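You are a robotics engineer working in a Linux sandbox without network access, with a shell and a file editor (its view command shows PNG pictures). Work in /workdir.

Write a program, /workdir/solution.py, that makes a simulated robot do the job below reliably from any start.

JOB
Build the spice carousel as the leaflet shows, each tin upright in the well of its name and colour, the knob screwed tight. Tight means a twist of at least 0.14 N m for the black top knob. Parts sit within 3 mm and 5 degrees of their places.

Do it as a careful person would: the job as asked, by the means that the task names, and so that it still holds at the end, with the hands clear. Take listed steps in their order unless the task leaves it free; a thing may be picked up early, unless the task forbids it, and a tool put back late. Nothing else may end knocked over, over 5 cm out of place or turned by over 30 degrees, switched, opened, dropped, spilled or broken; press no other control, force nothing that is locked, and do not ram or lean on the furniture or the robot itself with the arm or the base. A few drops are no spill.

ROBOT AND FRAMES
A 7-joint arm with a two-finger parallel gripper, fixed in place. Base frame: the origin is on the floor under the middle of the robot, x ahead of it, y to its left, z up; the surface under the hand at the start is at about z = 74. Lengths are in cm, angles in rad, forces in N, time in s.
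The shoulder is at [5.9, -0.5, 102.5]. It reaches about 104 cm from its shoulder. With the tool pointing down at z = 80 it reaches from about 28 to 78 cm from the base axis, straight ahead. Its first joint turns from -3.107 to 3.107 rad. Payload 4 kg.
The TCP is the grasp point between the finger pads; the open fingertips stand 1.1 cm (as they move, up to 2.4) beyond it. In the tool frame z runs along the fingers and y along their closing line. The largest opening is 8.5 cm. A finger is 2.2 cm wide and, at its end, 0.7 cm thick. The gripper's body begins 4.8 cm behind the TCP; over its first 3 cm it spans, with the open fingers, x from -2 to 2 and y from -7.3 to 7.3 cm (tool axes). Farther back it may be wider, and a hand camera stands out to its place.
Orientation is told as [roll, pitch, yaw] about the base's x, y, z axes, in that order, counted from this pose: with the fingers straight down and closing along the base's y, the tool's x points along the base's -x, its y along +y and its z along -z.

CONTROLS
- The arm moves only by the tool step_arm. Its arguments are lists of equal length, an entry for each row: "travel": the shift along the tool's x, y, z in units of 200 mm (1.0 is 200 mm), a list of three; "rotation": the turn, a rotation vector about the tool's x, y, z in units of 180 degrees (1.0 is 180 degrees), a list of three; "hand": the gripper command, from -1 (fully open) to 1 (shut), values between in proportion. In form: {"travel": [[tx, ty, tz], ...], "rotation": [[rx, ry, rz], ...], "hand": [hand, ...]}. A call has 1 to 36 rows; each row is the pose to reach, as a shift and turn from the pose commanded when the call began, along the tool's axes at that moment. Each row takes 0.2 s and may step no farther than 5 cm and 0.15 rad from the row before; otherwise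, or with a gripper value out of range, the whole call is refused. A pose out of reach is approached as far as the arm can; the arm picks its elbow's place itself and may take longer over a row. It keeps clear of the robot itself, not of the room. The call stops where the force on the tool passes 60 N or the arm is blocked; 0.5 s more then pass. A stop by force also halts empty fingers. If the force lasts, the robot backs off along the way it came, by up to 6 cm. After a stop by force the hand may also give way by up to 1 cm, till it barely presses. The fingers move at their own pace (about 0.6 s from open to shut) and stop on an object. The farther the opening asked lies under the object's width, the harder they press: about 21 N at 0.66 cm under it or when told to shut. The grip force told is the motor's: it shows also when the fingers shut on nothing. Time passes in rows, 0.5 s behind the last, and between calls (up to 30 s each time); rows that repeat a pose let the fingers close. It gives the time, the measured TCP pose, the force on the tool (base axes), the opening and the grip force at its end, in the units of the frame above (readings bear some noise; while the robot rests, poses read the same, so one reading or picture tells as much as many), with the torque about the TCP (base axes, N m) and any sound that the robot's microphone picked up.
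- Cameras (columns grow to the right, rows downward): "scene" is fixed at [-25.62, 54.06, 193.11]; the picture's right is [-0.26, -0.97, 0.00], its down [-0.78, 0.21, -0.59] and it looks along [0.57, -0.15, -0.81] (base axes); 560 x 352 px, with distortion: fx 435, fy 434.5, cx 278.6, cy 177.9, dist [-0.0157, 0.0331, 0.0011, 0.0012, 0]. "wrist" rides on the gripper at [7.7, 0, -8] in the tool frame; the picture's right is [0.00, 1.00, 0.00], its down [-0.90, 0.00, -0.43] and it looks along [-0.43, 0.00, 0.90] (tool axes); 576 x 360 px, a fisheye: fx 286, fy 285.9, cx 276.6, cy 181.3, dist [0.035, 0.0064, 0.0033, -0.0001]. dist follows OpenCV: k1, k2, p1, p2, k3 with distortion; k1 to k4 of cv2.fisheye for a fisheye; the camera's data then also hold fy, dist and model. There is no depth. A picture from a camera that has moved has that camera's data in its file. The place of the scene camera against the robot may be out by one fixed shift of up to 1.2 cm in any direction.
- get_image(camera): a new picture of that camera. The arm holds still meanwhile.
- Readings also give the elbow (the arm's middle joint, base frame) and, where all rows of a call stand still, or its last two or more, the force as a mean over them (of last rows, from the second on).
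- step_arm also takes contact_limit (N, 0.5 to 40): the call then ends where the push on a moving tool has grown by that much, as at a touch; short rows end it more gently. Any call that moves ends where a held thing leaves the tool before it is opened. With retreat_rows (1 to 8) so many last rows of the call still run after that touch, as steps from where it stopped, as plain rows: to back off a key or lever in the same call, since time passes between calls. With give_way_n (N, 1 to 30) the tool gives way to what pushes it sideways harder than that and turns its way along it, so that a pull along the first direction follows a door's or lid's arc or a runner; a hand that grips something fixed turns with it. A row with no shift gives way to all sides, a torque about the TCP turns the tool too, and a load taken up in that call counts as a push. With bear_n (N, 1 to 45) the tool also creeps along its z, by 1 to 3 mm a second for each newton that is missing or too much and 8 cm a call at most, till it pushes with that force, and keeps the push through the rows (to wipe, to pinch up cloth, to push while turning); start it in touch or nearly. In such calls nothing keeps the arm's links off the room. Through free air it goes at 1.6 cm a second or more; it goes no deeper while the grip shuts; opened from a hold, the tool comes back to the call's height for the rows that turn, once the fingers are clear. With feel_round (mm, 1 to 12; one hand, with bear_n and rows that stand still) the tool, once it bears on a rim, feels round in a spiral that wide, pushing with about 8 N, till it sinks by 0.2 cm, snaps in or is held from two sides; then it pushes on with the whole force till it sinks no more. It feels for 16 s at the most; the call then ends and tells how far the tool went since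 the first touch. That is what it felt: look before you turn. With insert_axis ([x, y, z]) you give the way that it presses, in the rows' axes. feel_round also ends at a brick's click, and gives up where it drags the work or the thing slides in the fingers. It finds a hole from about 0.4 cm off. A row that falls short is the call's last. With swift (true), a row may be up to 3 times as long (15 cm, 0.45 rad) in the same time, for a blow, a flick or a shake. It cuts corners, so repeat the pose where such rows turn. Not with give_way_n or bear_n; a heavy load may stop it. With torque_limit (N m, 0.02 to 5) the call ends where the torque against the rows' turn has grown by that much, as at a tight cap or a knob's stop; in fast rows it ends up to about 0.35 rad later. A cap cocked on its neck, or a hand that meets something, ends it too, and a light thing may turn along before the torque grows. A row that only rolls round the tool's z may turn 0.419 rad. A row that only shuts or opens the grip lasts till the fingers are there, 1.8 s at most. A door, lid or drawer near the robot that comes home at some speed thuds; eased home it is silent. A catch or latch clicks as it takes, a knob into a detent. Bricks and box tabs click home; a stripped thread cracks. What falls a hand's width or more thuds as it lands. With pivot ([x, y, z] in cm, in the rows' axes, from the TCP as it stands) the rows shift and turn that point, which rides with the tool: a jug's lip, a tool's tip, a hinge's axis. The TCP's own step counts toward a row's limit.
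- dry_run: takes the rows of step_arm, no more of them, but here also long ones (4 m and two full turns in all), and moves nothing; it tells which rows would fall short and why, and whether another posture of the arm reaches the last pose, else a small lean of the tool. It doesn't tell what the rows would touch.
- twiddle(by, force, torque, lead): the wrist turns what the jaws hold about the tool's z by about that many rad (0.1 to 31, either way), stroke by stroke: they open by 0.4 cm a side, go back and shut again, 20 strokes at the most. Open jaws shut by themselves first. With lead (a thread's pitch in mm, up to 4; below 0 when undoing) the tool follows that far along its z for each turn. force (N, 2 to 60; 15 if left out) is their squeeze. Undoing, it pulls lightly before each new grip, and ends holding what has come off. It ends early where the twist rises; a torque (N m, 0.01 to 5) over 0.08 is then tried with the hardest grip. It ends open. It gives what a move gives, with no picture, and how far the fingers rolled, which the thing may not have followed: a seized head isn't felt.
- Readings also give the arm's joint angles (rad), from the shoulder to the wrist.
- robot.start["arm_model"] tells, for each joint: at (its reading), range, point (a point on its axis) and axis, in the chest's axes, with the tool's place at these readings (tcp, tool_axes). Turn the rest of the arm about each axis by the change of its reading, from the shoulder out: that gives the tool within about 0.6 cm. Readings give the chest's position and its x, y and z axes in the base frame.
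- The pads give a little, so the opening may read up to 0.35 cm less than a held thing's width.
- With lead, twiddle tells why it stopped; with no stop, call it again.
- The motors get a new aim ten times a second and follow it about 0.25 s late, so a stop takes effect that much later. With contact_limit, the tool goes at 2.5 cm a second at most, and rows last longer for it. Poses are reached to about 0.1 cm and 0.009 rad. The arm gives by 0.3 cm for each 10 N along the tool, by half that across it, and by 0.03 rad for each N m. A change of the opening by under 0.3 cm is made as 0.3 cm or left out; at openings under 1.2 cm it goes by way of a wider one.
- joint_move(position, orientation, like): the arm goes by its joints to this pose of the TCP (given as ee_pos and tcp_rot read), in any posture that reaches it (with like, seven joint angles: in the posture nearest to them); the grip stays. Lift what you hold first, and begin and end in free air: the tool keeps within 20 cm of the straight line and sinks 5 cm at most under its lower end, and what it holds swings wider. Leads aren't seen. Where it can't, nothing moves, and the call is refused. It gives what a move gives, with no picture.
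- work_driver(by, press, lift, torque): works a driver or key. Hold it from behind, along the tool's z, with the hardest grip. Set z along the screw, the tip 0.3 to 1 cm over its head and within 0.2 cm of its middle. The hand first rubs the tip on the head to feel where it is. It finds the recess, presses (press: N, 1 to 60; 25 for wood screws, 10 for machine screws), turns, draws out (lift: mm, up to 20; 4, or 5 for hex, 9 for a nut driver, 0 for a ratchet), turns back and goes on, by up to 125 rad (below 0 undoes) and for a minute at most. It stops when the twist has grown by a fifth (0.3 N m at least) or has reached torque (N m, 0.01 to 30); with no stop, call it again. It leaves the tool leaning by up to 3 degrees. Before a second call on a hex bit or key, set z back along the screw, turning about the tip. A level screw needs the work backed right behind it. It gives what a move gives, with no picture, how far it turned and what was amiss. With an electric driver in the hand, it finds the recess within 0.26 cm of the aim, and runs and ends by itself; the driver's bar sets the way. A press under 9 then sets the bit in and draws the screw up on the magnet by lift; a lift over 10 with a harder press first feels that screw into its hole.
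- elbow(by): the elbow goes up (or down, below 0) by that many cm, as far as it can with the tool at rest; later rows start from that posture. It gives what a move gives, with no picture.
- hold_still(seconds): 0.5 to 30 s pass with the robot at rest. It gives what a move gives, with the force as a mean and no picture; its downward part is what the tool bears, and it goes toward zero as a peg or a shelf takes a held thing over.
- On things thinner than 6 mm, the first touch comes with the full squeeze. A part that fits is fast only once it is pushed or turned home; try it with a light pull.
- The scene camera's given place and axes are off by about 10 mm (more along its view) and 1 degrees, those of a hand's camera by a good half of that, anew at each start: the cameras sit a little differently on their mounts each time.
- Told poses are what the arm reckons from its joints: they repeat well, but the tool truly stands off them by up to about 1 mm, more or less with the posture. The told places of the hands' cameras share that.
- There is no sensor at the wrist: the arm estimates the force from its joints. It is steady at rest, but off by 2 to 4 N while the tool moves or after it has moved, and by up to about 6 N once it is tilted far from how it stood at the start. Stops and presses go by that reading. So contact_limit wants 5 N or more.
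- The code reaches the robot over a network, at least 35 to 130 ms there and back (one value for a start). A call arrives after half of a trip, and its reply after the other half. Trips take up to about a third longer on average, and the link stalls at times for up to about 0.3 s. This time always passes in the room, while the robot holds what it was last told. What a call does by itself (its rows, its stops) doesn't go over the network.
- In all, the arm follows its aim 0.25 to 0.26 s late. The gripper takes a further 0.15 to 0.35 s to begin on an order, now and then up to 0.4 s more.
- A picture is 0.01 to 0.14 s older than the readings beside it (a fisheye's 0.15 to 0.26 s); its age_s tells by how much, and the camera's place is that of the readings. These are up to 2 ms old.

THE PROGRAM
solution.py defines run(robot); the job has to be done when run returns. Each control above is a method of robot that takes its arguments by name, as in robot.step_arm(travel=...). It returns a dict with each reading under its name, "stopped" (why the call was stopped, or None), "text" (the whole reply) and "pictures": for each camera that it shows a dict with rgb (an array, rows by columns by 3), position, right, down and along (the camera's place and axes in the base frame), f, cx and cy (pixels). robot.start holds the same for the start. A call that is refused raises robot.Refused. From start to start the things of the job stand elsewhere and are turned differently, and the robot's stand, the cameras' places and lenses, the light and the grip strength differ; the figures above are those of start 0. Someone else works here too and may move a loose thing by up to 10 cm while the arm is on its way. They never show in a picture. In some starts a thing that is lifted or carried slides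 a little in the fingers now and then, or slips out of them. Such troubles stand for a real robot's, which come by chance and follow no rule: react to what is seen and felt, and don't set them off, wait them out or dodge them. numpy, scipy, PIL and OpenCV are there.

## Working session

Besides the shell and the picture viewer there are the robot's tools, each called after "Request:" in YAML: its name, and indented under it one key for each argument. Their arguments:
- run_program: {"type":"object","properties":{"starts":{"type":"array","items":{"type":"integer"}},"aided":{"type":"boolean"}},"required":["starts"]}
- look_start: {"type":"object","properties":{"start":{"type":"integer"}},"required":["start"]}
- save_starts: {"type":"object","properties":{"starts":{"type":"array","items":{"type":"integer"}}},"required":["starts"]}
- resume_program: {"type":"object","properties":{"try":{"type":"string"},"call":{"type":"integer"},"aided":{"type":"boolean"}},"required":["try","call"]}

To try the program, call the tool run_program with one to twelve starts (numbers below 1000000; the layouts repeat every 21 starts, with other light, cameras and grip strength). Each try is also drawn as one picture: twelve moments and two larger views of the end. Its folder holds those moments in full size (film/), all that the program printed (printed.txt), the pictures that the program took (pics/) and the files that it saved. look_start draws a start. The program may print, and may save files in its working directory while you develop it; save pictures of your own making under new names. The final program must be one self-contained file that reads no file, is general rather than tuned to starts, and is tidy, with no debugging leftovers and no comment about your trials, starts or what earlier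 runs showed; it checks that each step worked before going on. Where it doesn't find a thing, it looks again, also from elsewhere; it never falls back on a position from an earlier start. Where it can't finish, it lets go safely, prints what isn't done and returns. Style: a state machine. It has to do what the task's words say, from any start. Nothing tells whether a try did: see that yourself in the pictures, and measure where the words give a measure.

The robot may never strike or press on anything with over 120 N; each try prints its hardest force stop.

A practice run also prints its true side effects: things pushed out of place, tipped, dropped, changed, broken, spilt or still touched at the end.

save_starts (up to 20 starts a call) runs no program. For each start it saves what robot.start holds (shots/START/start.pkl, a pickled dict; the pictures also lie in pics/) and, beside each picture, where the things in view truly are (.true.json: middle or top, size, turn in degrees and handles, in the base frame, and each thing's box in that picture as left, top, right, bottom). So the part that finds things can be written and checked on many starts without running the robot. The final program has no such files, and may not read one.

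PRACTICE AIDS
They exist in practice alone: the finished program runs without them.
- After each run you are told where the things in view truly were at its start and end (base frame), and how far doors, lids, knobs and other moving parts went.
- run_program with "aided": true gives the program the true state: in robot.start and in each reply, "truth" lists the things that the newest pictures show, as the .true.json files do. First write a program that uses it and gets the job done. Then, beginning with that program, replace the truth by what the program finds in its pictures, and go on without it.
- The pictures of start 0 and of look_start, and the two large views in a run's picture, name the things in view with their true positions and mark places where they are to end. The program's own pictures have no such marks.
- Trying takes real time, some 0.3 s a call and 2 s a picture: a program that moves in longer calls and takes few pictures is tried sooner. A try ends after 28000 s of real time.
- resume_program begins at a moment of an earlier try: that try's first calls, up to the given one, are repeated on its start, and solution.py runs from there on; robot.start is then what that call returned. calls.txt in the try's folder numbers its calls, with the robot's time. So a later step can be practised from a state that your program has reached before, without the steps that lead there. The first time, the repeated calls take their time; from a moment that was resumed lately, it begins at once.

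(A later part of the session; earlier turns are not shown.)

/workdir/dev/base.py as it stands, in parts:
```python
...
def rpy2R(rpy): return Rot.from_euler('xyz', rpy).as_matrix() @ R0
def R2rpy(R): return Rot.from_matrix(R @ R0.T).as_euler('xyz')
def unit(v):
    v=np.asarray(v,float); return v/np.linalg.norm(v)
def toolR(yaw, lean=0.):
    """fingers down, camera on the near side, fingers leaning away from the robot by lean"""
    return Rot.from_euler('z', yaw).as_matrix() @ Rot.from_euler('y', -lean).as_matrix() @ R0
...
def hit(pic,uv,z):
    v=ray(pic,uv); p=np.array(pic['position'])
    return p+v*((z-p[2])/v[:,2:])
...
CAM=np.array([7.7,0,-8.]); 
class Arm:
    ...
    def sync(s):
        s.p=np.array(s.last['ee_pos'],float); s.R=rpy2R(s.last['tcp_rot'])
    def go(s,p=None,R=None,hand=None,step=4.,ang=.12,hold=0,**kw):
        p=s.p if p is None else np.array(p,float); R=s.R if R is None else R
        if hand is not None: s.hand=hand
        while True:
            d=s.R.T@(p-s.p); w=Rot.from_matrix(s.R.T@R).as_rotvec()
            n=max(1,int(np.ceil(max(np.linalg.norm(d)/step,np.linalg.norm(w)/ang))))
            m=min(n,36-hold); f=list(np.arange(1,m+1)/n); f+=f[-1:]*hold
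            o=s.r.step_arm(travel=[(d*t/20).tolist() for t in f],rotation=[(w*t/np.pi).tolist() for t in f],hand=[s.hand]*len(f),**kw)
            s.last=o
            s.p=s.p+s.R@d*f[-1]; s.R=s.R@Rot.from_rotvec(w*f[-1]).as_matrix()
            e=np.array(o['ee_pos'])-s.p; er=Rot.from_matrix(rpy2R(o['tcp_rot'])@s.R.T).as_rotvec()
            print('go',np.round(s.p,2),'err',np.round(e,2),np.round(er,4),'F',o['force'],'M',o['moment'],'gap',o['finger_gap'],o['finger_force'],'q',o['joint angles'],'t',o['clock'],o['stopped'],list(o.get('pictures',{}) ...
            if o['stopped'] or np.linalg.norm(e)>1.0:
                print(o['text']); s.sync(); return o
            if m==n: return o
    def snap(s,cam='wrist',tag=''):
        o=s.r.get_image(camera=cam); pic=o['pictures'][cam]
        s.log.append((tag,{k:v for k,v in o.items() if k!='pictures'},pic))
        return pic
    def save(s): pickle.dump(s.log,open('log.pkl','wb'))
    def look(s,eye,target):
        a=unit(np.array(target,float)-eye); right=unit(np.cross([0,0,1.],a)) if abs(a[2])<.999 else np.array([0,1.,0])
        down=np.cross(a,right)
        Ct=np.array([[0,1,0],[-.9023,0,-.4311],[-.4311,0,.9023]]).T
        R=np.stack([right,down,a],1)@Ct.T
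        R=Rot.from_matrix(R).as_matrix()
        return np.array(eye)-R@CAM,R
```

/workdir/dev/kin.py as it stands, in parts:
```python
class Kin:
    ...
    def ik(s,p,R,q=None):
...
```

Request:
run_program:
  starts: [12]

```text
start 12: the program ran to its end; ended at 26 s after 11 calls; force stops 0; side effects: none; picture: runs/004_start12/film.png
truly, at the start (base frame, cm): carousel foot middle [54.3, -2.8, 84.3], turned -96.0 degrees; chilli tin middle [38.6, -14.1, 76.7], turned -144.0 degrees; turmeric tin middle [51.9, 50.2, 76.7], turned -67.0 degrees; fennel tin middle [56.8, -38.5, 76.7], turned 30.0 degrees; nutmeg tin middle [76.6, 30.5, 76.7], turned 146.0 degrees; mace tin middle [49.1, 42.4, 76.7], turned 24.0 degrees; caraway tin middle [48.9, -41.7, 76.7], turned 83.0 degrees; pale wooden turntable middle [52.5, 17.1, 75.8], turned -90.0 degrees; white bearing ring middle [36.1, 25.2, 74.5], turned 56.0 degrees; sumac tin middle [67.6, 35.7, 76.7], turned -175.0 degrees; ginger tin middle [73.2, -40.1, 76.7], turned -140.0 degrees; cardamom tin middle [44.1, 34.1, 76.7], turned -92.0 degrees; garlic tin middle [64.1, -46.8, 76.7], turned 101.0 degrees; nigella tin middle [36.3, -43.5, 76.7], turned -87.0 degrees; mustard tin middle [37.4, 39.6, 76.7], turned 46.0 degrees; dark wooden turntable middle [52.1, -22.8, 75.8], turned -92.0 degrees
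truly, at the end (base frame, cm): carousel foot middle [54.3, -2.8, 84.3], turned -96.0 degrees; chilli tin middle [38.6, -14.1, 76.7], turned -144.0 degrees; turmeric tin middle [51.9, 50.2, 76.7], turned -67.0 degrees; fennel tin middle [56.8, -38.5, 76.7], turned 30.0 degrees; nutmeg tin middle [76.6, 30.5, 76.7], turned 146.0 degrees; mace tin middle [49.1, 42.4, 76.7], turned 24.0 degrees; caraway tin middle [48.9, -41.7, 76.7], turned 83.0 degrees; pale wooden turntable middle [52.5, 17.1, 75.8], turned -90.0 degrees; white bearing ring middle [36.1, 25.2, 74.5], turned 56.0 degrees; sumac tin middle [67.6, 35.7, 76.7], turned -175.0 degrees; ginger tin middle [73.2, -40.1, 76.7], turned -140.0 degrees; cardamom tin middle [44.1, 34.1, 76.7], turned -92.0 degrees; garlic tin middle [64.1, -46.8, 76.7], turned 101.0 degrees; nigella tin middle [36.3, -43.5, 76.7], turned -87.0 degrees; mustard tin middle [37.4, 39.6, 76.7], turned 46.0 degrees; dark wooden turntable middle [52.1, -22.8, 75.8], turned -92.0 degrees
[83.14947924  1.59179258 98.23421955] None
[83.45834028 -8.70357554 98.23421955] None
[ 83.77019998 -19.0988987   98.23421955] [-0.43815857  0.92794649 -0.02579696  0.84794956 -0.61880705  0.91879493
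 -2.83503875]
go [ 53.96   6.22 108.73] err [-0.05 -0.06  0.04] [0.002 0.    0.   ] F [-0.4, 1.2, -1.2] M [-0.07, -0.08, 0.08] gap 8.52 0.0 q [-0.38, 0.572, -0.972, 1.176, 0.464, 1.613, 2.656] t 1.3 None []
clock: 17.7
ee_pos: [78.76, -19.11, 103.24]
tcp_rot: [0.551, -0.496, -0.536]
force: [-0.3, 1.6, 2.0]
moment: [0.09, -0.01, -0.18]
finger_gap: 8.52
finger_force: 0.2
joint angles: [-0.45, 0.764, 0.028, 1.012, -0.679, 0.951, -2.782]
elbow: [31.98, -13.19, 132.79]
chest position: [-0.01, -0.01, 102.49]
chest axes: [[1.0, 0.0, 0.0], [0.0, 1.0, 0.0], [0.0, 0.0, 1.0]]
go [ 83.77 -19.1   98.23] err [-0.    0.04 -0.  ] [-0.0013  0.0008 -0.0005] F [-0.5, 0.5, 0.3] M [0.14, -0.13, -0.21] gap 8.52 0.0 q [-0.412, 0.925, 0.044, 0.85, -0.682, 0.934, -2.812] t 19.1 None []
[ 84.07906102 -29.39426683  98.23421955] [-0.56545868  1.13850181 -0.02148767  0.39418374 -0.59172344  1.19674436
 -2.86924435]
go [ 84.08 -29.39  98.23] err [0.01 0.01 0.01] [-0.0008  0.0017 -0.0005] F [-0.2, 2.5, 0.4] M [-0.07, -0.12, -0.25] gap 8.52 0.0 q [-0.548, 1.136, 0.07, 0.396, -0.677, 1.208, -2.855] t 20.7 None []
[ 80.81966865 -29.4920486   90.62173786] [-0.58204041  1.10251361 -0.02512035  0.67620304 -0.60352645  1.04675461
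 -2.74339368]
go [ 80.82 -29.49  90.62] err [ 0.02  0.06 -0.02] [ 0.0028 -0.0053  0.0001] F [-0.7, 1.2, 0.8] M [0.06, -0.1, -0.28] gap 8.52 0.0 q [-0.56, 1.098, 0.051, 0.689, -0.686, 1.054, -2.712] t 22.4 None []
[ 80.5108076  -19.19668047  90.62173786] [-0.4535672   0.94306156 -0.03171884  1.0268557  -0.64722235  0.8127377
 -2.73347497]
go [ 80.51 -19.2   90.62] err [-0.    0.08  0.01] [ 0.0007 -0.0053  0.0012] F [-0.8, 1.3, 1.6] M [0.01, -0.12, -0.15] gap 8.52 0.0 q [-0.428, 0.939, 0.03, 1.035, -0.717, 0.824, -2.695] t 24.1 None []
[80.19894791 -8.80135731 90.62173786] None
[79.89008687  1.49401081 90.62173786] None
[75.97456348 -3.89582586 85.40742801] None
[ 76.58808746 -24.34662507  85.40742801] None
go [ 75.51 -19.2  100.62] err [-0.07  0.02  0.06] [ 0.0002 -0.0062 -0.0008] F [0.0, 1.9, -0.2] M [0.12, -0.22, -0.23] gap 8.52 0.1 q [-0.461, 0.731, 0.037, 1.124, -0.667, 0.939, -2.754] t 25.5 None []
```

```bash
cd /workdir; python3 -c "
import pickle,cv2,numpy as np
L=pickle.load(open('runs/004_start12/log.pkl','rb'))
ims=[cv2.resize(p['rgb'][::-1,::-1,::-1][:,80:500],None,fx=2,fy=2,interpolation=cv2.INTER_CUBIC) for t,o,p in L[:12]]
cv2.imwrite('v/a.png',np.vstack([np.hstack(ims[r*2:r*2+2]) for r in range(2)]))
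"
```

```text
(no output)
```

View /workdir/v/a.png

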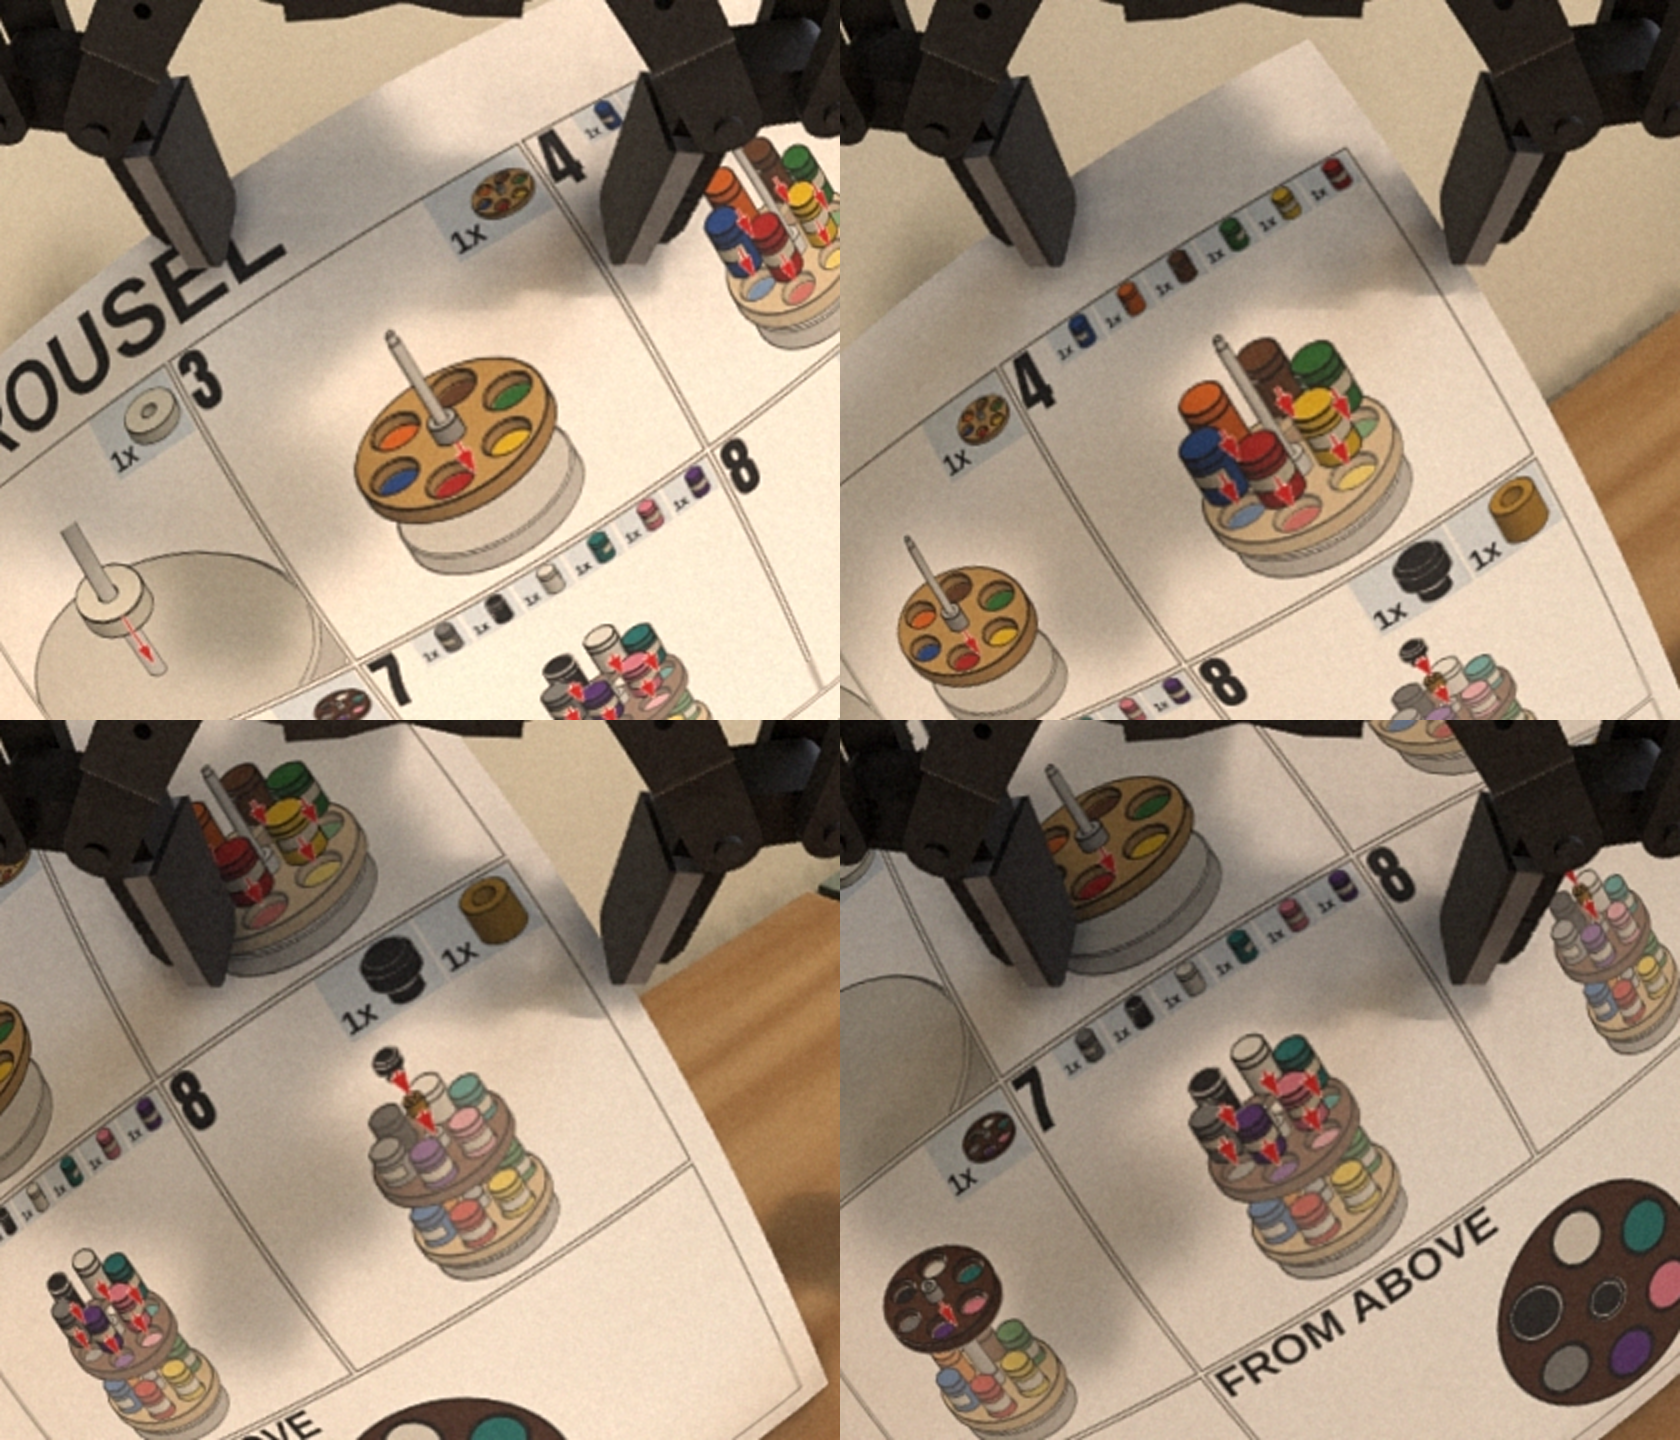

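```bash
cd /workdir; cat > dev/exp1.py <<'EOF'
def run(robot):
    A=Arm(robot); K=Kin(robot.start)
    c=np.array([76,-12.3,74.]); u=unit([.03,-1,0]); n=unit([1,.03,0]); up=unit(n*12+np.array([0,0,26.]))
    A.go(A.p+[0,0,10])
    for k,(s,el,dist,x) in enumerate([(22,28,15,-12),(13.5,32,13.5,-15.5),(13.5,32,14,-8),(6.,50,17,-10)]):
            t=c+u*x+up*s
            a=n*np.cos(np.radians(el))-np.array([0,0,np.sin(np.radians(el))])
            eye=t-a*dist
            p,R=A.look(eye,t)
            R=Rot.from_rotvec(-a*0.55).as_matrix()@R; p=eye-R@CAM
            q=K.ik(p,R); print(p,q)
            if k==0: A.go(p+[-5,0,7],R)
            A.go(p,R,hold=2)
            A.snap('wrist',f'x{x}')
    A.go(A.p+[-5,0,20])
    Z=Rot.from_euler('z',np.pi).as_matrix()
    seen={}
    first=True
    for x,y,z,lean in [(40,0,104,20),(40,-30,100,20),(40,-20,85,10),(35,20,90,10),(45,-2,100,20)]:
        az=np.arctan2(y,x-6); R=toolR(az,np.radians(lean))@Z; p=np.array([x,y,z])
        if first:
            A.last=robot.joint_move(position=(p).tolist(),orientation=R2rpy(R).tolist(),like=K.ik(p,R).tolist()); A.sync(); first=False
        A.go(np.r_[A.p[:2],102]);A.go(np.r_[p[:2],102],R);A.go(p,R,hold=2); A.snap('wrist','s')
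        for t in A.log[-1][1].get('truth',[]): seen[t['name']]=t
    for t in seen.values(): print(t)
    A.save()
EOF
sed -i "s/            print('go',np.round/            if VERB: print('go',np.round/; s/^CAM=/VERB=True\nCAM=/" dev/base.py
cat dev/base.py dev/kin.py dev/exp1.py > solution.py
```

```text
(no output)
```

Request:
run_program:
  starts: [12]
  aided: true

```text
start 12: the program ran to its end; ended at 45 s after 32 calls; force stops 0; side effects: none; picture: runs/005_start12/film.png
truly, at the start (base frame, cm): carousel foot middle [54.3, -2.8, 84.3], turned -96.0 degrees; chilli tin middle [38.6, -14.1, 76.7], turned -144.0 degrees; turmeric tin middle [51.9, 50.2, 76.7], turned -67.0 degrees; fennel tin middle [56.8, -38.5, 76.7], turned 30.0 degrees; nutmeg tin middle [76.6, 30.5, 76.7], turned 146.0 degrees; mace tin middle [49.1, 42.4, 76.7], turned 24.0 degrees; caraway tin middle [48.9, -41.7, 76.7], turned 83.0 degrees; pale wooden turntable middle [52.5, 17.1, 75.8], turned -90.0 degrees; white bearing ring middle [36.1, 25.2, 74.5], turned 56.0 degrees; sumac tin middle [67.6, 35.7, 76.7], turned -175.0 degrees; ginger tin middle [73.2, -40.1, 76.7], turned -140.0 degrees; cardamom tin middle [44.1, 34.1, 76.7], turned -92.0 degrees; garlic tin middle [64.1, -46.8, 76.7], turned 101.0 degrees; nigella tin middle [36.3, -43.5, 76.7], turned -87.0 degrees; mustard tin middle [37.4, 39.6, 76.7], turned 46.0 degrees; dark wooden turntable middle [52.1, -22.8, 75.8], turned -92.0 degrees
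truly, at the end (base frame, cm): carousel foot middle [54.3, -2.8, 84.3], turned -96.0 degrees; chilli tin middle [38.6, -14.1, 76.7], turned -144.0 degrees; turmeric tin middle [51.9, 50.2, 76.7], turned -67.0 degrees; fennel tin middle [56.8, -38.5, 76.7], turned 30.0 degrees; nutmeg tin middle [76.6, 30.5, 76.7], turned 146.0 degrees; mace tin middle [49.1, 42.4, 76.7], turned 24.0 degrees; caraway tin middle [48.9, -41.7, 76.7], turned 83.0 degrees; pale wooden turntable middle [52.5, 17.1, 75.8], turned -90.0 degrees; white bearing ring middle [36.1, 25.2, 74.5], turned 56.0 degrees; sumac tin middle [67.6, 35.7, 76.7], turned -175.0 degrees; ginger tin middle [73.2, -40.1, 76.7], turned -140.0 degrees; cardamom tin middle [44.1, 34.1, 76.7], turned -92.0 degrees; garlic tin middle [64.1, -46.8, 76.7], turned 101.0 degrees; nigella tin middle [36.3, -43.5, 76.7], turned -87.0 degrees; mustard tin middle [37.4, 39.6, 76.7], turned 46.0 degrees; dark wooden turntable middle [52.1, -22.8, 75.8], turned -92.0 degrees
.01  0.13  0.04] [-0.0036  0.0042  0.0043] F [-0.3, 2.1, 0.2] M [-0.14, -0.17, -0.12] gap 8.52 0.1 q [-0.03, 0.002, 0.021, 2.009, 0.003, 0.785, 0.002] t 42.5 None []
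go [ 45.  -2. 100.] err [ 0.05 -0.02 -0.02] [-0.0036  0.0042  0.0043] F [0.0, 1.7, 1.0] M [-0.07, 0.03, -0.15] gap 8.52 0.1 q [-0.033, 0.03, 0.023, 2.056, 0.0, 0.712, 0.009] t 44.5 None []
{'name': 'carousel foot', 'centre': [54.3, -2.8, 84.3], 'size': [16.0, 16.0, 20.6], 'yaw': -96.0, 'tilt': 0, 'foot_top_z': [74.0, 94.6]}
{'name': 'chilli tin', 'centre': [38.6, -14.1, 76.7], 'size': [4.0, 4.0, 5.5], 'yaw': -144.0, 'tilt': 0, 'foot_top_z': [74.0, 79.5]}
{'name': 'turmeric tin', 'centre': [51.9, 50.2, 76.7], 'size': [4.0, 4.0, 5.5], 'yaw': -67.0, 'tilt': 0, 'foot_top_z': [74.0, 79.5]}
{'name': 'fennel tin', 'centre': [56.8, -38.5, 76.7], 'size': [4.0, 4.0, 5.5], 'yaw': 30.0, 'tilt': 0, 'foot_top_z': [74.0, 79.5]}
{'name': 'nutmeg tin', 'centre': [76.6, 30.5, 76.7], 'size': [4.0, 4.0, 5.5], 'yaw': 146.0, 'tilt': 0, 'foot_top_z': [74.0, 79.5]}
{'name': 'mace tin', 'centre': [49.1, 42.4, 76.7], 'size': [4.0, 4.0, 5.5], 'yaw': 24.0, 'tilt': 0, 'foot_top_z': [74.0, 79.5]}
{'name': 'caraway tin', 'centre': [48.9, -41.7, 76.7], 'size': [4.0, 4.0, 5.5], 'yaw': 83.0, 'tilt': 0, 'foot_top_z': [74.0, 79.5]}
{'name': 'pale wooden turntable', 'centre': [52.5, 17.1, 75.8], 'size': [17.4, 17.4, 3.6], 'yaw': -90.0, 'tilt': 0, 'foot_top_z': [74.0, 77.6]}
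{'name': 'white bearing ring', 'centre': [36.1, 25.2, 74.5], 'size': [4.0, 4.0, 1.0], 'yaw': 56.0, 'tilt': 0, 'foot_top_z': [74.0, 75.0]}
{'name': 'sumac tin', 'centre': [67.6, 35.7, 76.7], 'size': [4.0, 4.0, 5.5], 'yaw': -175.0, 'tilt': 0, 'foot_top_z': [74.0, 79.5]}
{'name': 'ginger tin', 'centre': [73.2, -40.1, 76.7], 'size': [4.0, 4.0, 5.5], 'yaw': -140.0, 'tilt': 0, 'foot_top_z': [74.0, 79.5]}
{'name': 'cardamom tin', 'centre': [44.1, 34.1, 76.7], 'size': [4.0, 4.0, 5.5], 'yaw': -92.0, 'tilt': 0, 'foot_top_z': [74.0, 79.5]}
{'name': 'garlic tin', 'centre': [64.1, -46.8, 76.7], 'size': [4.0, 4.0, 5.5], 'yaw': 101.0, 'tilt': 0, 'foot_top_z': [74.0, 79.5]}
{'name': 'nigella tin', 'centre': [36.3, -43.5, 76.7], 'size': [4.0, 4.0, 5.5], 'yaw': -87.0, 'tilt': 0, 'foot_top_z': [74.0, 79.5]}
{'name': 'mustard tin', 'centre': [37.4, 39.6, 76.7], 'size': [4.0, 4.0, 5.5], 'yaw': 46.0, 'tilt': 0, 'foot_top_z': [74.0, 79.5]}
{'name': 'dark wooden turntable', 'centre': [52.1, -22.8, 75.8], 'size': [17.4, 17.4, 3.6], 'yaw': -92.0, 'tilt': 0, 'foot_top_z': [74.0, 77.6]}
```

```bash
cd /workdir; python3 -c "
import pickle,cv2,numpy as np
L=pickle.load(open('runs/005_start12/log.pkl','rb'))
ims=[cv2.resize(p['rgb'][::-1,::-1,::-1][40:,110:450],None,fx=2.5,fy=2.5,interpolation=cv2.INTER_CUBIC) for t,o,p in L[:4]]
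cv2.imwrite('v/a.png',np.hstack([ims[1],ims[3]]))
ims=[cv2.resize(p['rgb'][:,:,::-1],None,fx=1.5,fy=1.5,interpolation=cv2.INTER_CUBIC) for t,o,p in L[4:8]]
cv2.imwrite('v/b.png',np.vstack([np.hstack(ims[r*2:r*2+2]) for r in range(2)]))
for t,o,p in L: print(t,len(o.get('truth',[])),[x['name'][:6] for x in o.get('truth',[])][-3:])
"
```

```text
x-12 16 ['nigell', 'mustar', 'dark w']
x-15.5 16 ['nigell', 'mustar', 'dark w']
x-8 16 ['nigell', 'mustar', 'dark w']
x-10 16 ['nigell', 'mustar', 'dark w']
s 16 ['nigell', 'mustar', 'dark w']
s 16 ['nigell', 'mustar', 'dark w']
s 16 ['nigell', 'mustar', 'dark w']
s 16 ['nigell', 'mustar', 'dark w']
s 16 ['nigell', 'mustar', 'dark w']
```

View /workdir/v/a.png

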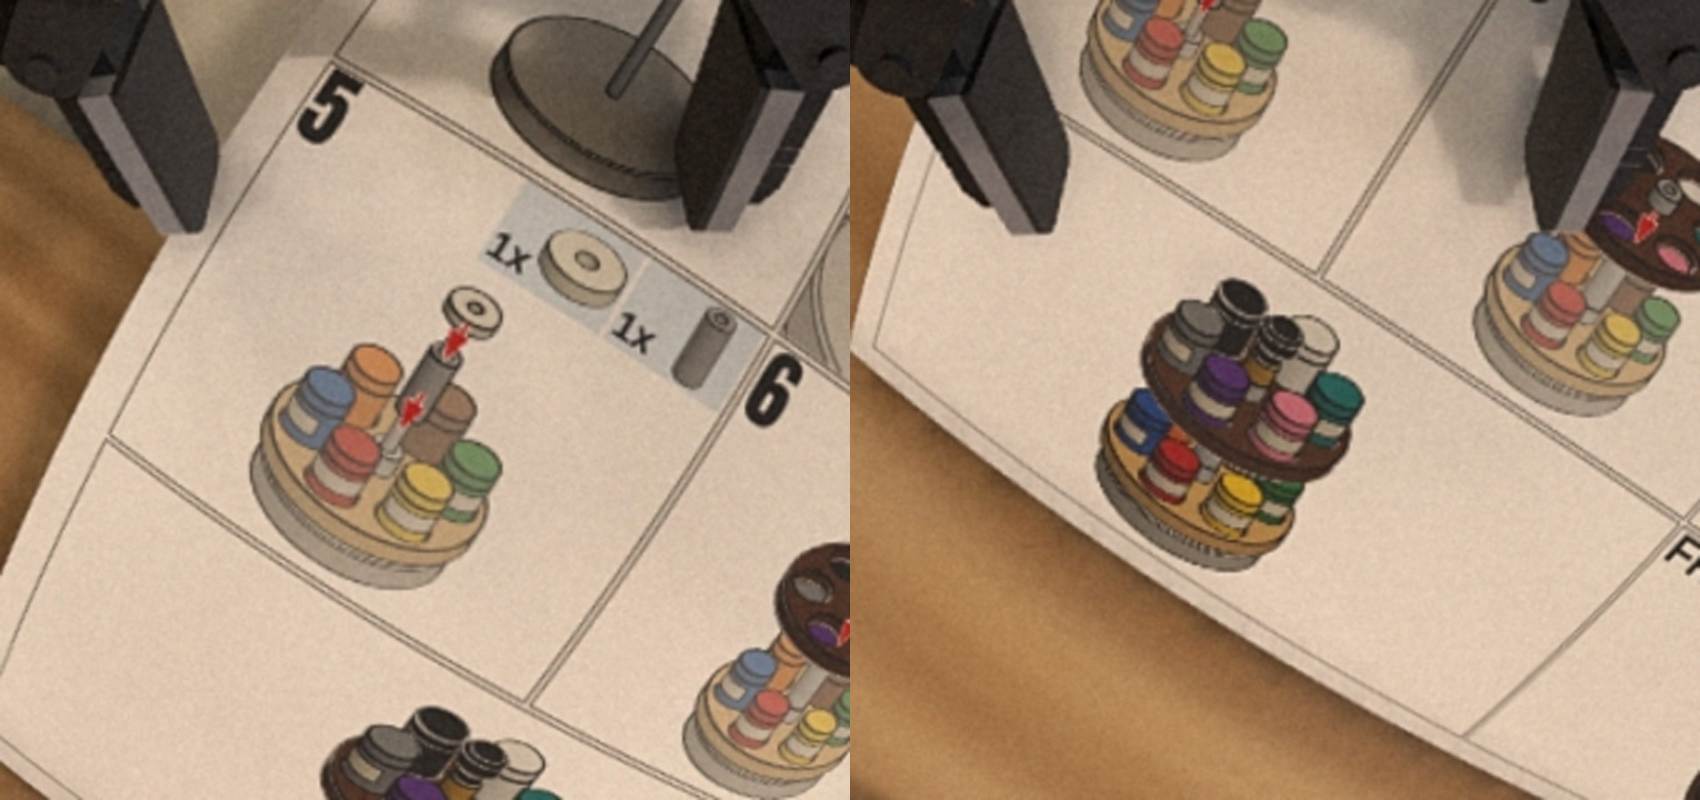

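View /workdir/v/b.png

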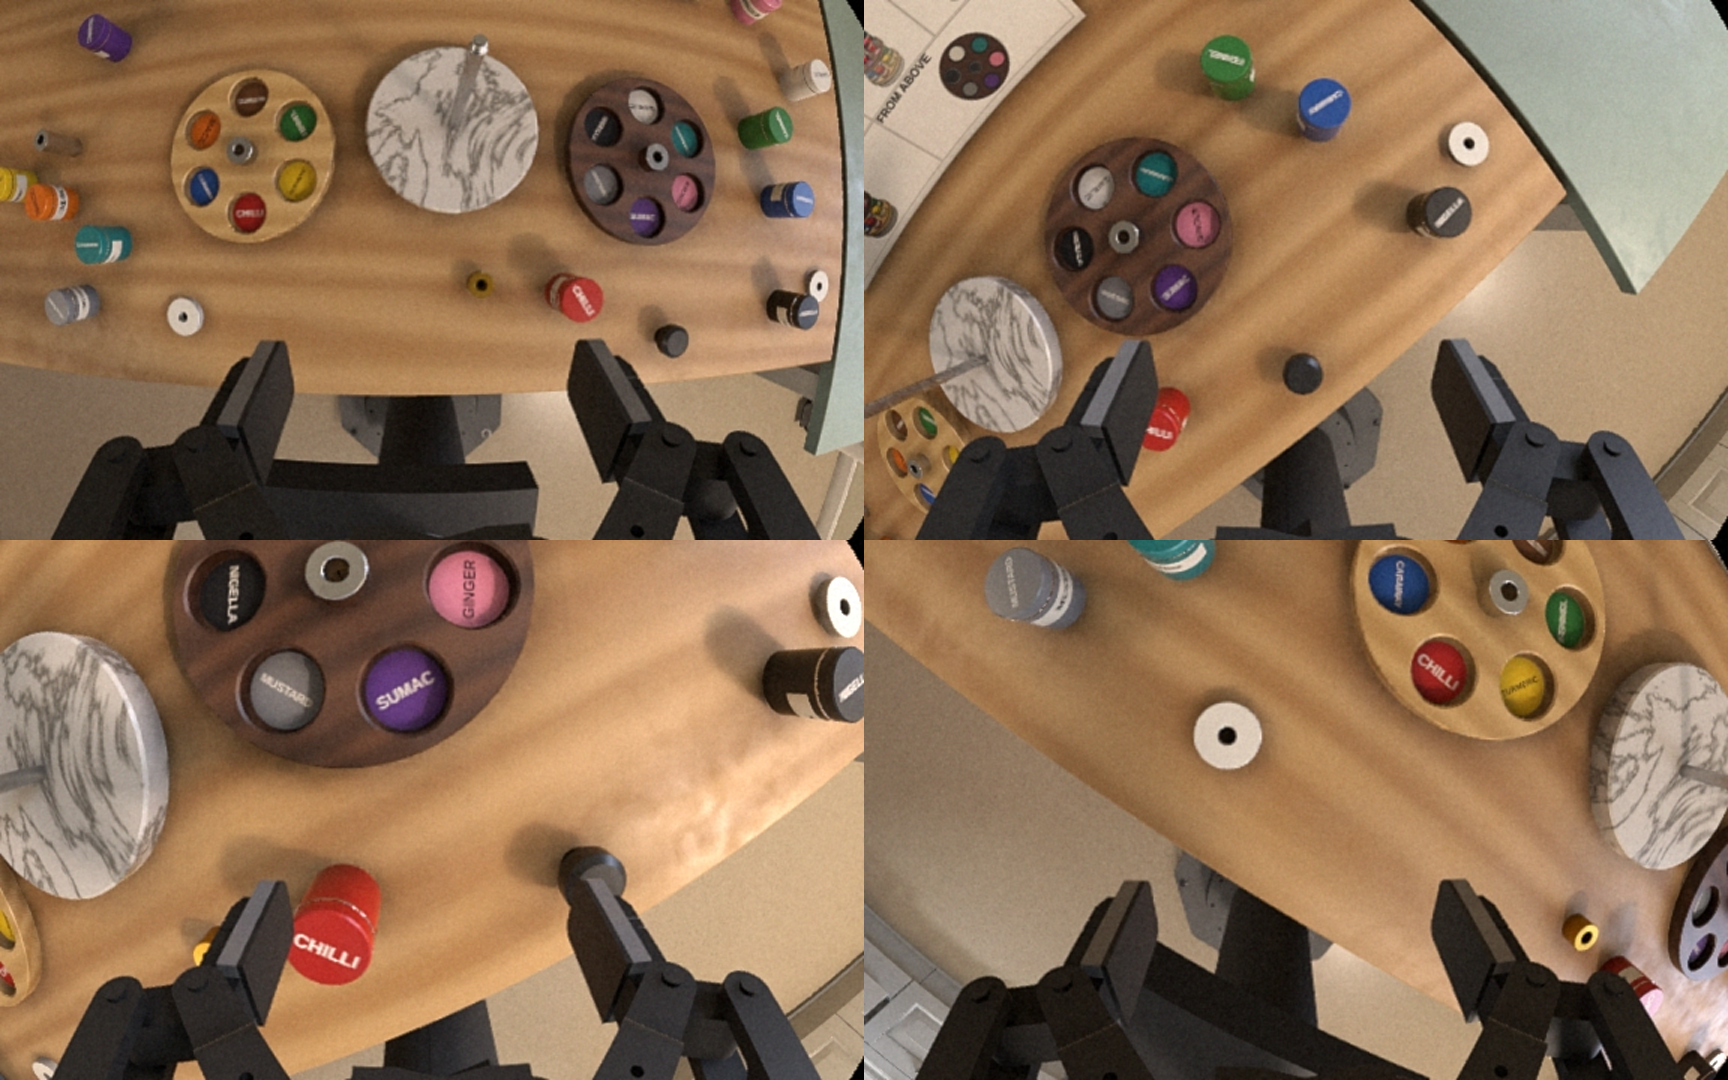

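```bash
cd /workdir
cat > dev/arm0.py <<'EOF'
def hand_R(yaw,lean):
    return Rot.from_euler('ZY',[yaw,-lean]).as_matrix()@np.diag([1.,-1,-1])
def wrap(a): return (a+np.pi)%(2*np.pi)-np.pi
def azim(p): return np.arctan2(p[1],p[0]-6)
class Arm2:
    def __init__(s,robot):
        s.r=robot; s.o=robot.start; s.hand=-1.; s.log=[]; s.K=Kin(robot.start)
    @property
    def p(s): return np.array(s.o['ee_pos'],float)
    @property
    def R(s): return rpy2R(s.o['tcp_rot'])
    def yl(s):
        R=s.R; yaw=np.arctan2(R[0,1],-R[1,1]); return azim(s.p)+wrap(yaw-azim(s.p)),np.arctan2(R[2,0],-R[2,2])
    def rep(s,tag,p=None,R=None):
        o=s.o
        e=np.round(s.p-p,2) if p is not None else ''; er=np.round(Rot.from_matrix(s.R@R.T).as_rotvec(),3) if R is not None else ''
        print(tag,o['ee_pos'],'err',e,er,'F',o['force'],'M',o['moment'],'gap',o['finger_gap'],o['finger_force'],'q',np.round(o['joint angles'],2),'t',o['clock'],o['stopped'],
          [l for l in o['text'].split('\n') if l.split(':')[0] not in ('clock','ee_pos','tcp_rot','force','moment','finger_gap','finger_force','joint angles','elbow','chest position','chest axes','truth')])
    def rows(s,poses,**kw):
        p0,R0_=s.p,s.R
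        s.o=s.r.step_arm(travel=[(R0_.T@(p-p0)/20).tolist() for p,R in poses],rotation=[(Rot.from_matrix(R0_.T@R).as_rotvec()/np.pi).tolist() for p,R in poses],hand=[s.hand]*len(poses),**kw)
        return s.o
    def go(s,p,yaw=None,lean=None,step=4.,hold=1,tag='go',**kw):
        p=np.array(p,float); y0,l0=s.yl(); p0=s.p
        yaw=y0 if yaw is None else azim(p)+wrap(yaw-azim(p)); lean=l0 if lean is None else lean
        n=max(1,int(np.ceil(max(np.linalg.norm(p-p0)/step,np.hypot(yaw-y0,lean-l0)/.13))))
        P=[(p0+(p-p0)*t,hand_R(y0+(yaw-y0)*t,l0+(lean-l0)*t)) for t in np.arange(1,n+1)/n]; P+=P[-1:]*hold
        for i in range(0,len(P),36):
            s.rows(P[i:i+36],**kw)
            if s.o['stopped']: break
        s.yaw,s.lean=yaw,lean
        s.rep(tag,*P[-1]); return s.o
    def jm(s,p,yaw,lean):
        p=np.array(p,float);R=hand_R(yaw,lean)
        s.o=s.r.joint_move(position=p.tolist(),orientation=R2rpy(R).tolist(),like=s.K.ik(p,R).tolist()); s.rep('jm',p,R)
    def via(s,p,yaw,lean,top=100):
        p=np.array(p,float)
        if s.p[2]<top-.5: s.go(np.r_[s.p[:2],top],hold=0,tag='up')
        s.go(np.r_[p[:2],max(top,p[2])],yaw,lean,hold=0,tag='over'); s.go(p,yaw,lean,hold=2)
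    def grip(s,gap,n=4):
        s.hand=float(np.clip(1-2*gap/8.5,-1,1)); s.o=s.r.step_arm(travel=[[0,0,0]]*n,rotation=[[0,0,0]]*n,hand=[s.hand]*n); s.rep('grip')
    def snap(s,cam='wrist',tag=''):
        o=s.r.get_image(camera=cam); pic=o['pictures'][cam]
        s.log.append((tag,{**{k:v for k,v in s.o.items() if k!='pictures'},**{k:v for k,v in o.items() if k!='pictures'}},pic)); return pic
    def eye(s,target,dist,el,yaw,off=0.,tag='',top=100):
        """camera dist from target, seen el from the vertical; target off above the picture's middle"""
        lean=el+np.radians(25.5)-off; R=hand_R(yaw,lean)
        a=np.array([np.cos(yaw)*np.sin(el),np.sin(yaw)*np.sin(el),-np.cos(el)])
        p=np.array(target)-a*dist-R@CAM
        s.via(p,yaw,lean,top); return s.snap(tag=tag)
    def save(s): pickle.dump(s.log,open('log.pkl','wb'))
EOF
cat > /tmp/t.py <<'EOF'
exec(open('dev/base.py').read())
L=pickle.load(open('runs/005_start12/log.pkl','rb'))
p=L[4][2]
for n,uv,z in [('sleeve',(42,140),79.5),('collar',(481,285),76),('knob',(672,342),77),('ring2',(819,286),75),('ring',(185,317),75)]:
    print(n,hit(p,np.array(uv)/1.5,z))
print(hit(L[5][2],np.array((1468-864,144))/1.5,75))
print(L[4][1].keys())
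import json
for i in range(21):
    T=json.load(open(f'shots/{i}/pics/000_scene.true.json'))['things']
    P=np.array([t['centre'][:2] for t in T]); r=np.array([t['size'][0]/2 for t in T])
    D=np.linalg.norm(P[:,None]-P,axis=2)-r[:,None]-r+np.eye(len(T))*99
    s=r<3
    print(i,'gap small-small %.1f small-big %.1f big-big %.1f'%(D[s][:,s].min(),D[s][:,~s].min(),D[~s][:,~s].min()),'rmax %.1f'%np.hypot(P[:,0]-6,P[:,1]).max(),'rmin %.1f'%np.hypot(P[:,0]-6,P[:,1]).min(),'foot r %.1f'%np.hypot(P[0,0]-6,P[0,1]))
EOF
python3 /tmp/t.py
```

```text
sleeve [[55.30703378 39.27447086 79.5       ]]
collar [[39.68350561 -5.95229264 76.        ]]
knob [[ 33.83821112 -25.77063042  77.        ]]
ring2 [[ 38.86271217 -50.90426715  75.        ]]
ring [[36.24062715 23.51524624 75.        ]]
[[ 38.39877877 -50.72783911  75.        ]]
dict_keys(['stopped', 'text', 'taken', 'truth'])
0 gap small-small 3.6 small-big 4.8 big-big 3.1 rmax 92.9 rmin 37.6 foot r 62.2
1 gap small-small 4.6 small-big 3.4 big-big 4.4 rmax 69.5 rmin 21.4 foot r 43.5
2 gap small-small 4.1 small-big 5.1 big-big 3.4 rmax 84.8 rmin 40.8 foot r 61.4
3 gap small-small 2.6 small-big 3.8 big-big 7.8 rmax 77.2 rmin 32.0 foot r 42.2
4 gap small-small 3.4 small-big 4.0 big-big 2.7 rmax 80.3 rmin 42.8 foot r 61.9
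5 gap small-small 2.8 small-big 5.0 big-big 3.3 rmax 88.6 rmin 34.9 foot r 48.0
6 gap small-small 4.0 small-big 4.8 big-big 2.4 rmax 91.1 rmin 36.7 foot r 53.4
7 gap small-small 2.9 small-big 7.0 big-big 4.1 rmax 75.2 rmin 30.3 foot r 52.4
8 gap small-small 4.9 small-big 3.1 big-big 2.5 rmax 87.5 rmin 35.3 foot r 57.8
9 gap small-small 4.2 small-big 2.8 big-big 3.5 rmax 82.3 rmin 38.5 foot r 58.5
10 gap small-small 3.6 small-big 3.4 big-big 3.3 rmax 86.6 rmin 35.9 foot r 59.0
11 gap small-small 2.6 small-big 3.2 big-big 5.5 rmax 93.7 rmin 45.8 foot r 60.7
12 gap small-small 4.3 small-big 5.4 big-big 3.3 rmax 78.3 rmin 35.5 foot r 48.4
13 gap small-small 2.7 small-big 3.4 big-big 5.3 rmax 75.0 rmin 32.1 foot r 53.4
14 gap small-small 2.5 small-big 5.5 big-big 4.0 rmax 80.8 rmin 32.9 foot r 50.4
15 gap small-small 3.4 small-big 3.4 big-big 4.2 rmax 91.2 rmin 40.5 foot r 61.7
16 gap small-small 5.1 small-big 3.4 big-big 3.6 rmax 83.5 rmin 41.3 foot r 63.9
17 gap small-small 2.9 small-big 3.7 big-big 5.0 rmax 95.0 rmin 35.3 foot r 59.7
18 gap small-small 4.6 small-big 3.4 big-big 2.4 rmax 86.7 rmin 47.3 foot r 66.2
19 gap small-small 2.2 small-big 3.8 big-big 5.9 rmax 96.0 rmin 35.7 foot r 59.9
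20 gap small-small 2.5 small-big 3.0 big-big 3.2 rmax 75.0 rmin 32.7 foot r 55.1
```

```bash
cd /workdir; cat > dev/exp2.py <<'EOF'
def run(robot):
    A=Arm2(robot); d=np.radians
    A.jm([45,10,105],.2+2.0,0)
    ring=[36.1,25.2,75]; az=azim(ring)
    for y in (2,0,-2): A.eye(ring,15,0,az+y,d(15),'ring',90)
    A.eye(ring,15,d(35),az+.3,d(10),'ring_o',90)
    sl=[55.3,41,79.5]; az=azim(sl)
    for y in (-1.5,0.5): A.eye(sl,15,0,az+y,d(15),'sleeve',90)
    A.eye([55.3,41,78],16,d(45),az+.2,d(10),'sleeve_o',90)
    t=[52.5,17.1,76]; az=azim(t)
    for y in (0,2,-2): A.eye(t,33,0,az+y,d(15),'pale',100)
    A.eye(t,20,0,az,d(5),'pale',100)
    A.eye(t,19,d(40),az,d(5),'pale_o',100)
    t=[54.3,-2.8,94.6]; az=azim(t)
    for y in (-2.2,-.8,.8,2.2): A.eye(t,15,0,az+y,d(15),'post',100)
    A.eye(t,14,d(50),az,d(5),'post_o',100)
    A.eye([54.3,-2.8,77],25,d(50),az,d(5),'foot_o',100)
    c=[39.7,-4.6,76]; az=azim(c)
    for y in (-1.5,1.5): A.eye(c,15,0,az+y,d(15),'collar',100)
    A.eye(c,14,d(40),az+.6,d(5),'collar_o',90)
    c=[33.8,-24.5,76.5]; az=azim(c)
    for y in (-1.5,1.5): A.eye(c,15,0,az+y,d(15),'knob',90)
    A.eye(c,14,d(48),az-.5,d(5),'knob_o',90)
    A.go(A.p+[0,0,10],lean=0)
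    for g in (8.5,6,5,4,3,2,0):
        A.grip(g); A.snap(tag=f'g{g}')
    A.save()
EOF
cat dev/base.py dev/kin.py dev/arm0.py dev/exp2.py > solution.py
```

```text
(no output)
```

Request:
run_program:
  starts: [12]

```text
start 12: the program ran to its end; ended at 138 s after 96 calls; force stops 0; side effects: none; picture: runs/006_start12/film.png
truly, at the start (base frame, cm): carousel foot middle [54.3, -2.8, 84.3], turned -96.0 degrees; chilli tin middle [38.6, -14.1, 76.7], turned -144.0 degrees; turmeric tin middle [51.9, 50.2, 76.7], turned -67.0 degrees; fennel tin middle [56.8, -38.5, 76.7], turned 30.0 degrees; nutmeg tin middle [76.6, 30.5, 76.7], turned 146.0 degrees; mace tin middle [49.1, 42.4, 76.7], turned 24.0 degrees; caraway tin middle [48.9, -41.7, 76.7], turned 83.0 degrees; pale wooden turntable middle [52.5, 17.1, 75.8], turned -90.0 degrees; white bearing ring middle [36.1, 25.2, 74.5], turned 56.0 degrees; sumac tin middle [67.6, 35.7, 76.7], turned -175.0 degrees; ginger tin middle [73.2, -40.1, 76.7], turned -140.0 degrees; cardamom tin middle [44.1, 34.1, 76.7], turned -92.0 degrees; garlic tin middle [64.1, -46.8, 76.7], turned 101.0 degrees; nigella tin middle [36.3, -43.5, 76.7], turned -87.0 degrees; mustard tin middle [37.4, 39.6, 76.7], turned 46.0 degrees; dark wooden turntable middle [52.1, -22.8, 75.8], turned -92.0 degrees
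truly, at the end (base frame, cm): carousel foot middle [54.3, -2.8, 84.3], turned -96.0 degrees; chilli tin middle [38.6, -14.1, 76.7], turned -144.0 degrees; turmeric tin middle [51.9, 50.2, 76.7], turned -67.0 degrees; fennel tin middle [56.8, -38.5, 76.7], turned 30.0 degrees; nutmeg tin middle [76.6, 30.5, 76.7], turned 146.0 degrees; mace tin middle [49.1, 42.4, 76.7], turned 24.0 degrees; caraway tin middle [48.9, -41.7, 76.7], turned 83.0 degrees; pale wooden turntable middle [52.5, 17.1, 75.8], turned -90.0 degrees; white bearing ring middle [36.1, 25.2, 74.5], turned 56.0 degrees; sumac tin middle [67.6, 35.7, 76.7], turned -175.0 degrees; ginger tin middle [73.2, -40.1, 76.7], turned -140.0 degrees; cardamom tin middle [44.1, 34.0, 76.7], turned -92.0 degrees; garlic tin middle [64.1, -46.8, 76.7], turned 101.0 degrees; nigella tin middle [36.3, -43.5, 76.7], turned -87.0 degrees; mustard tin middle [37.4, 39.6, 76.7], turned 46.0 degrees; dark wooden turntable middle [52.1, -22.8, 75.8], turned -92.0 degrees
m can: row 5 (row 5: joint 4 at its end (1 is at the shoulder); short by 0.4 cm and 0.087 rad)', "joints allow a turn about the tool's z of: [1.745, -4.189]"]
go [32.34, -22.97, 90.04] err [ 0.51 -3.91 14.27] [0.502 0.414 0.66 ] F [-0.2, 1.2, 1.1] M [-0.17, 0.01, -0.15] gap 8.52 0.1 q [-2.92 -0.57 -1.5   2.53  1.62 -0.93 -1.18] t 123.1 None ['out of reach, approached as far as the arm can: row 1 (row 1: joint 4 at its end (1 is at the shoulder); short by 1.8 cm and 0.122 rad)', "joints allow a turn about the tool's z of: [1.92, -4.189]"]
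go [32.31, -22.99, 100.02] err [-0.03 -0.02 -0.02] [-0.005 -0.001 -0.001] F [0.3, 2.6, 0.1] M [-0.36, -0.01, 0.01] gap 8.52 0.0 q [-2.88 -0.74 -1.37  1.83  2.42 -1.51 -2.05] t 125.1 None ["joints allow a turn about the tool's z of: [1.222, -5.585]"]
grip [32.31, -22.99, 100.02] err   F [0.5, 2.6, -0.1] M [-0.37, 0.02, 0.01] gap 8.52 0.1 q [-2.88 -0.74 -1.37  1.83  2.42 -1.51 -2.05] t 126.5 None ['mean force: [0.37, 2.65, -0.01]', "joints allow a turn about the tool's z of: [1.222, -5.585]"]
grip [32.31, -23.0, 100.02] err   F [0.3, 2.7, -0.1] M [-0.36, -0.01, 0.01] gap 6.0 0.1 q [-2.88 -0.74 -1.37  1.83  2.42 -1.51 -2.05] t 128.4 None ['mean force: [0.36, 2.62, -0.02]', "joints allow a turn about the tool's z of: [1.222, -5.585]"]
grip [32.31, -23.0, 100.02] err   F [0.2, 2.7, -0.1] M [-0.35, -0.02, 0.01] gap 5.0 0.1 q [-2.88 -0.74 -1.37  1.83  2.42 -1.51 -2.05] t 130.3 None ['mean force: [0.33, 2.6, 0.01]', "joints allow a turn about the tool's z of: [1.222, -5.585]"]
grip [32.31, -22.99, 100.02] err   F [0.1, 2.7, -0.1] M [-0.35, -0.03, 0.01] gap 4.0 0.0 q [-2.88 -0.74 -1.37  1.83  2.42 -1.51 -2.05] t 132.2 None ['mean force: [0.33, 2.62, 0.0]', "joints allow a turn about the tool's z of: [1.222, -5.585]"]
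grip [32.31, -23.0, 100.02] err   F [0.3, 2.6, -0.2] M [-0.34, 0.0, 0.01] gap 3.0 0.1 q [-2.88 -0.74 -1.37  1.83  2.42 -1.51 -2.05] t 133.8 None ['mean force: [0.35, 2.62, -0.02]', "joints allow a turn about the tool's z of: [1.222, -5.585]"]
grip [32.31, -23.0, 100.02] err   F [0.4, 2.6, 0.1] M [-0.34, 0.0, 0.01] gap 2.0 0.1 q [-2.88 -0.74 -1.37  1.83  2.42 -1.51 -2.05] t 135.7 None ['mean force: [0.36, 2.58, -0.02]', "joints allow a turn about the tool's z of: [1.222, -5.585]"]
grip [32.31, -23.0, 100.02] err   F [0.1, 2.6, 0.1] M [-0.34, -0.03, 0.01] gap 0.0 31.3 q [-2.88 -0.74 -1.37  1.83  2.42 -1.51 -2.05] t 137.6 None ['mean force: [0.34, 2.61, 0.0]', "joints allow a turn about the tool's z of: [1.222, -5.585]"]
```

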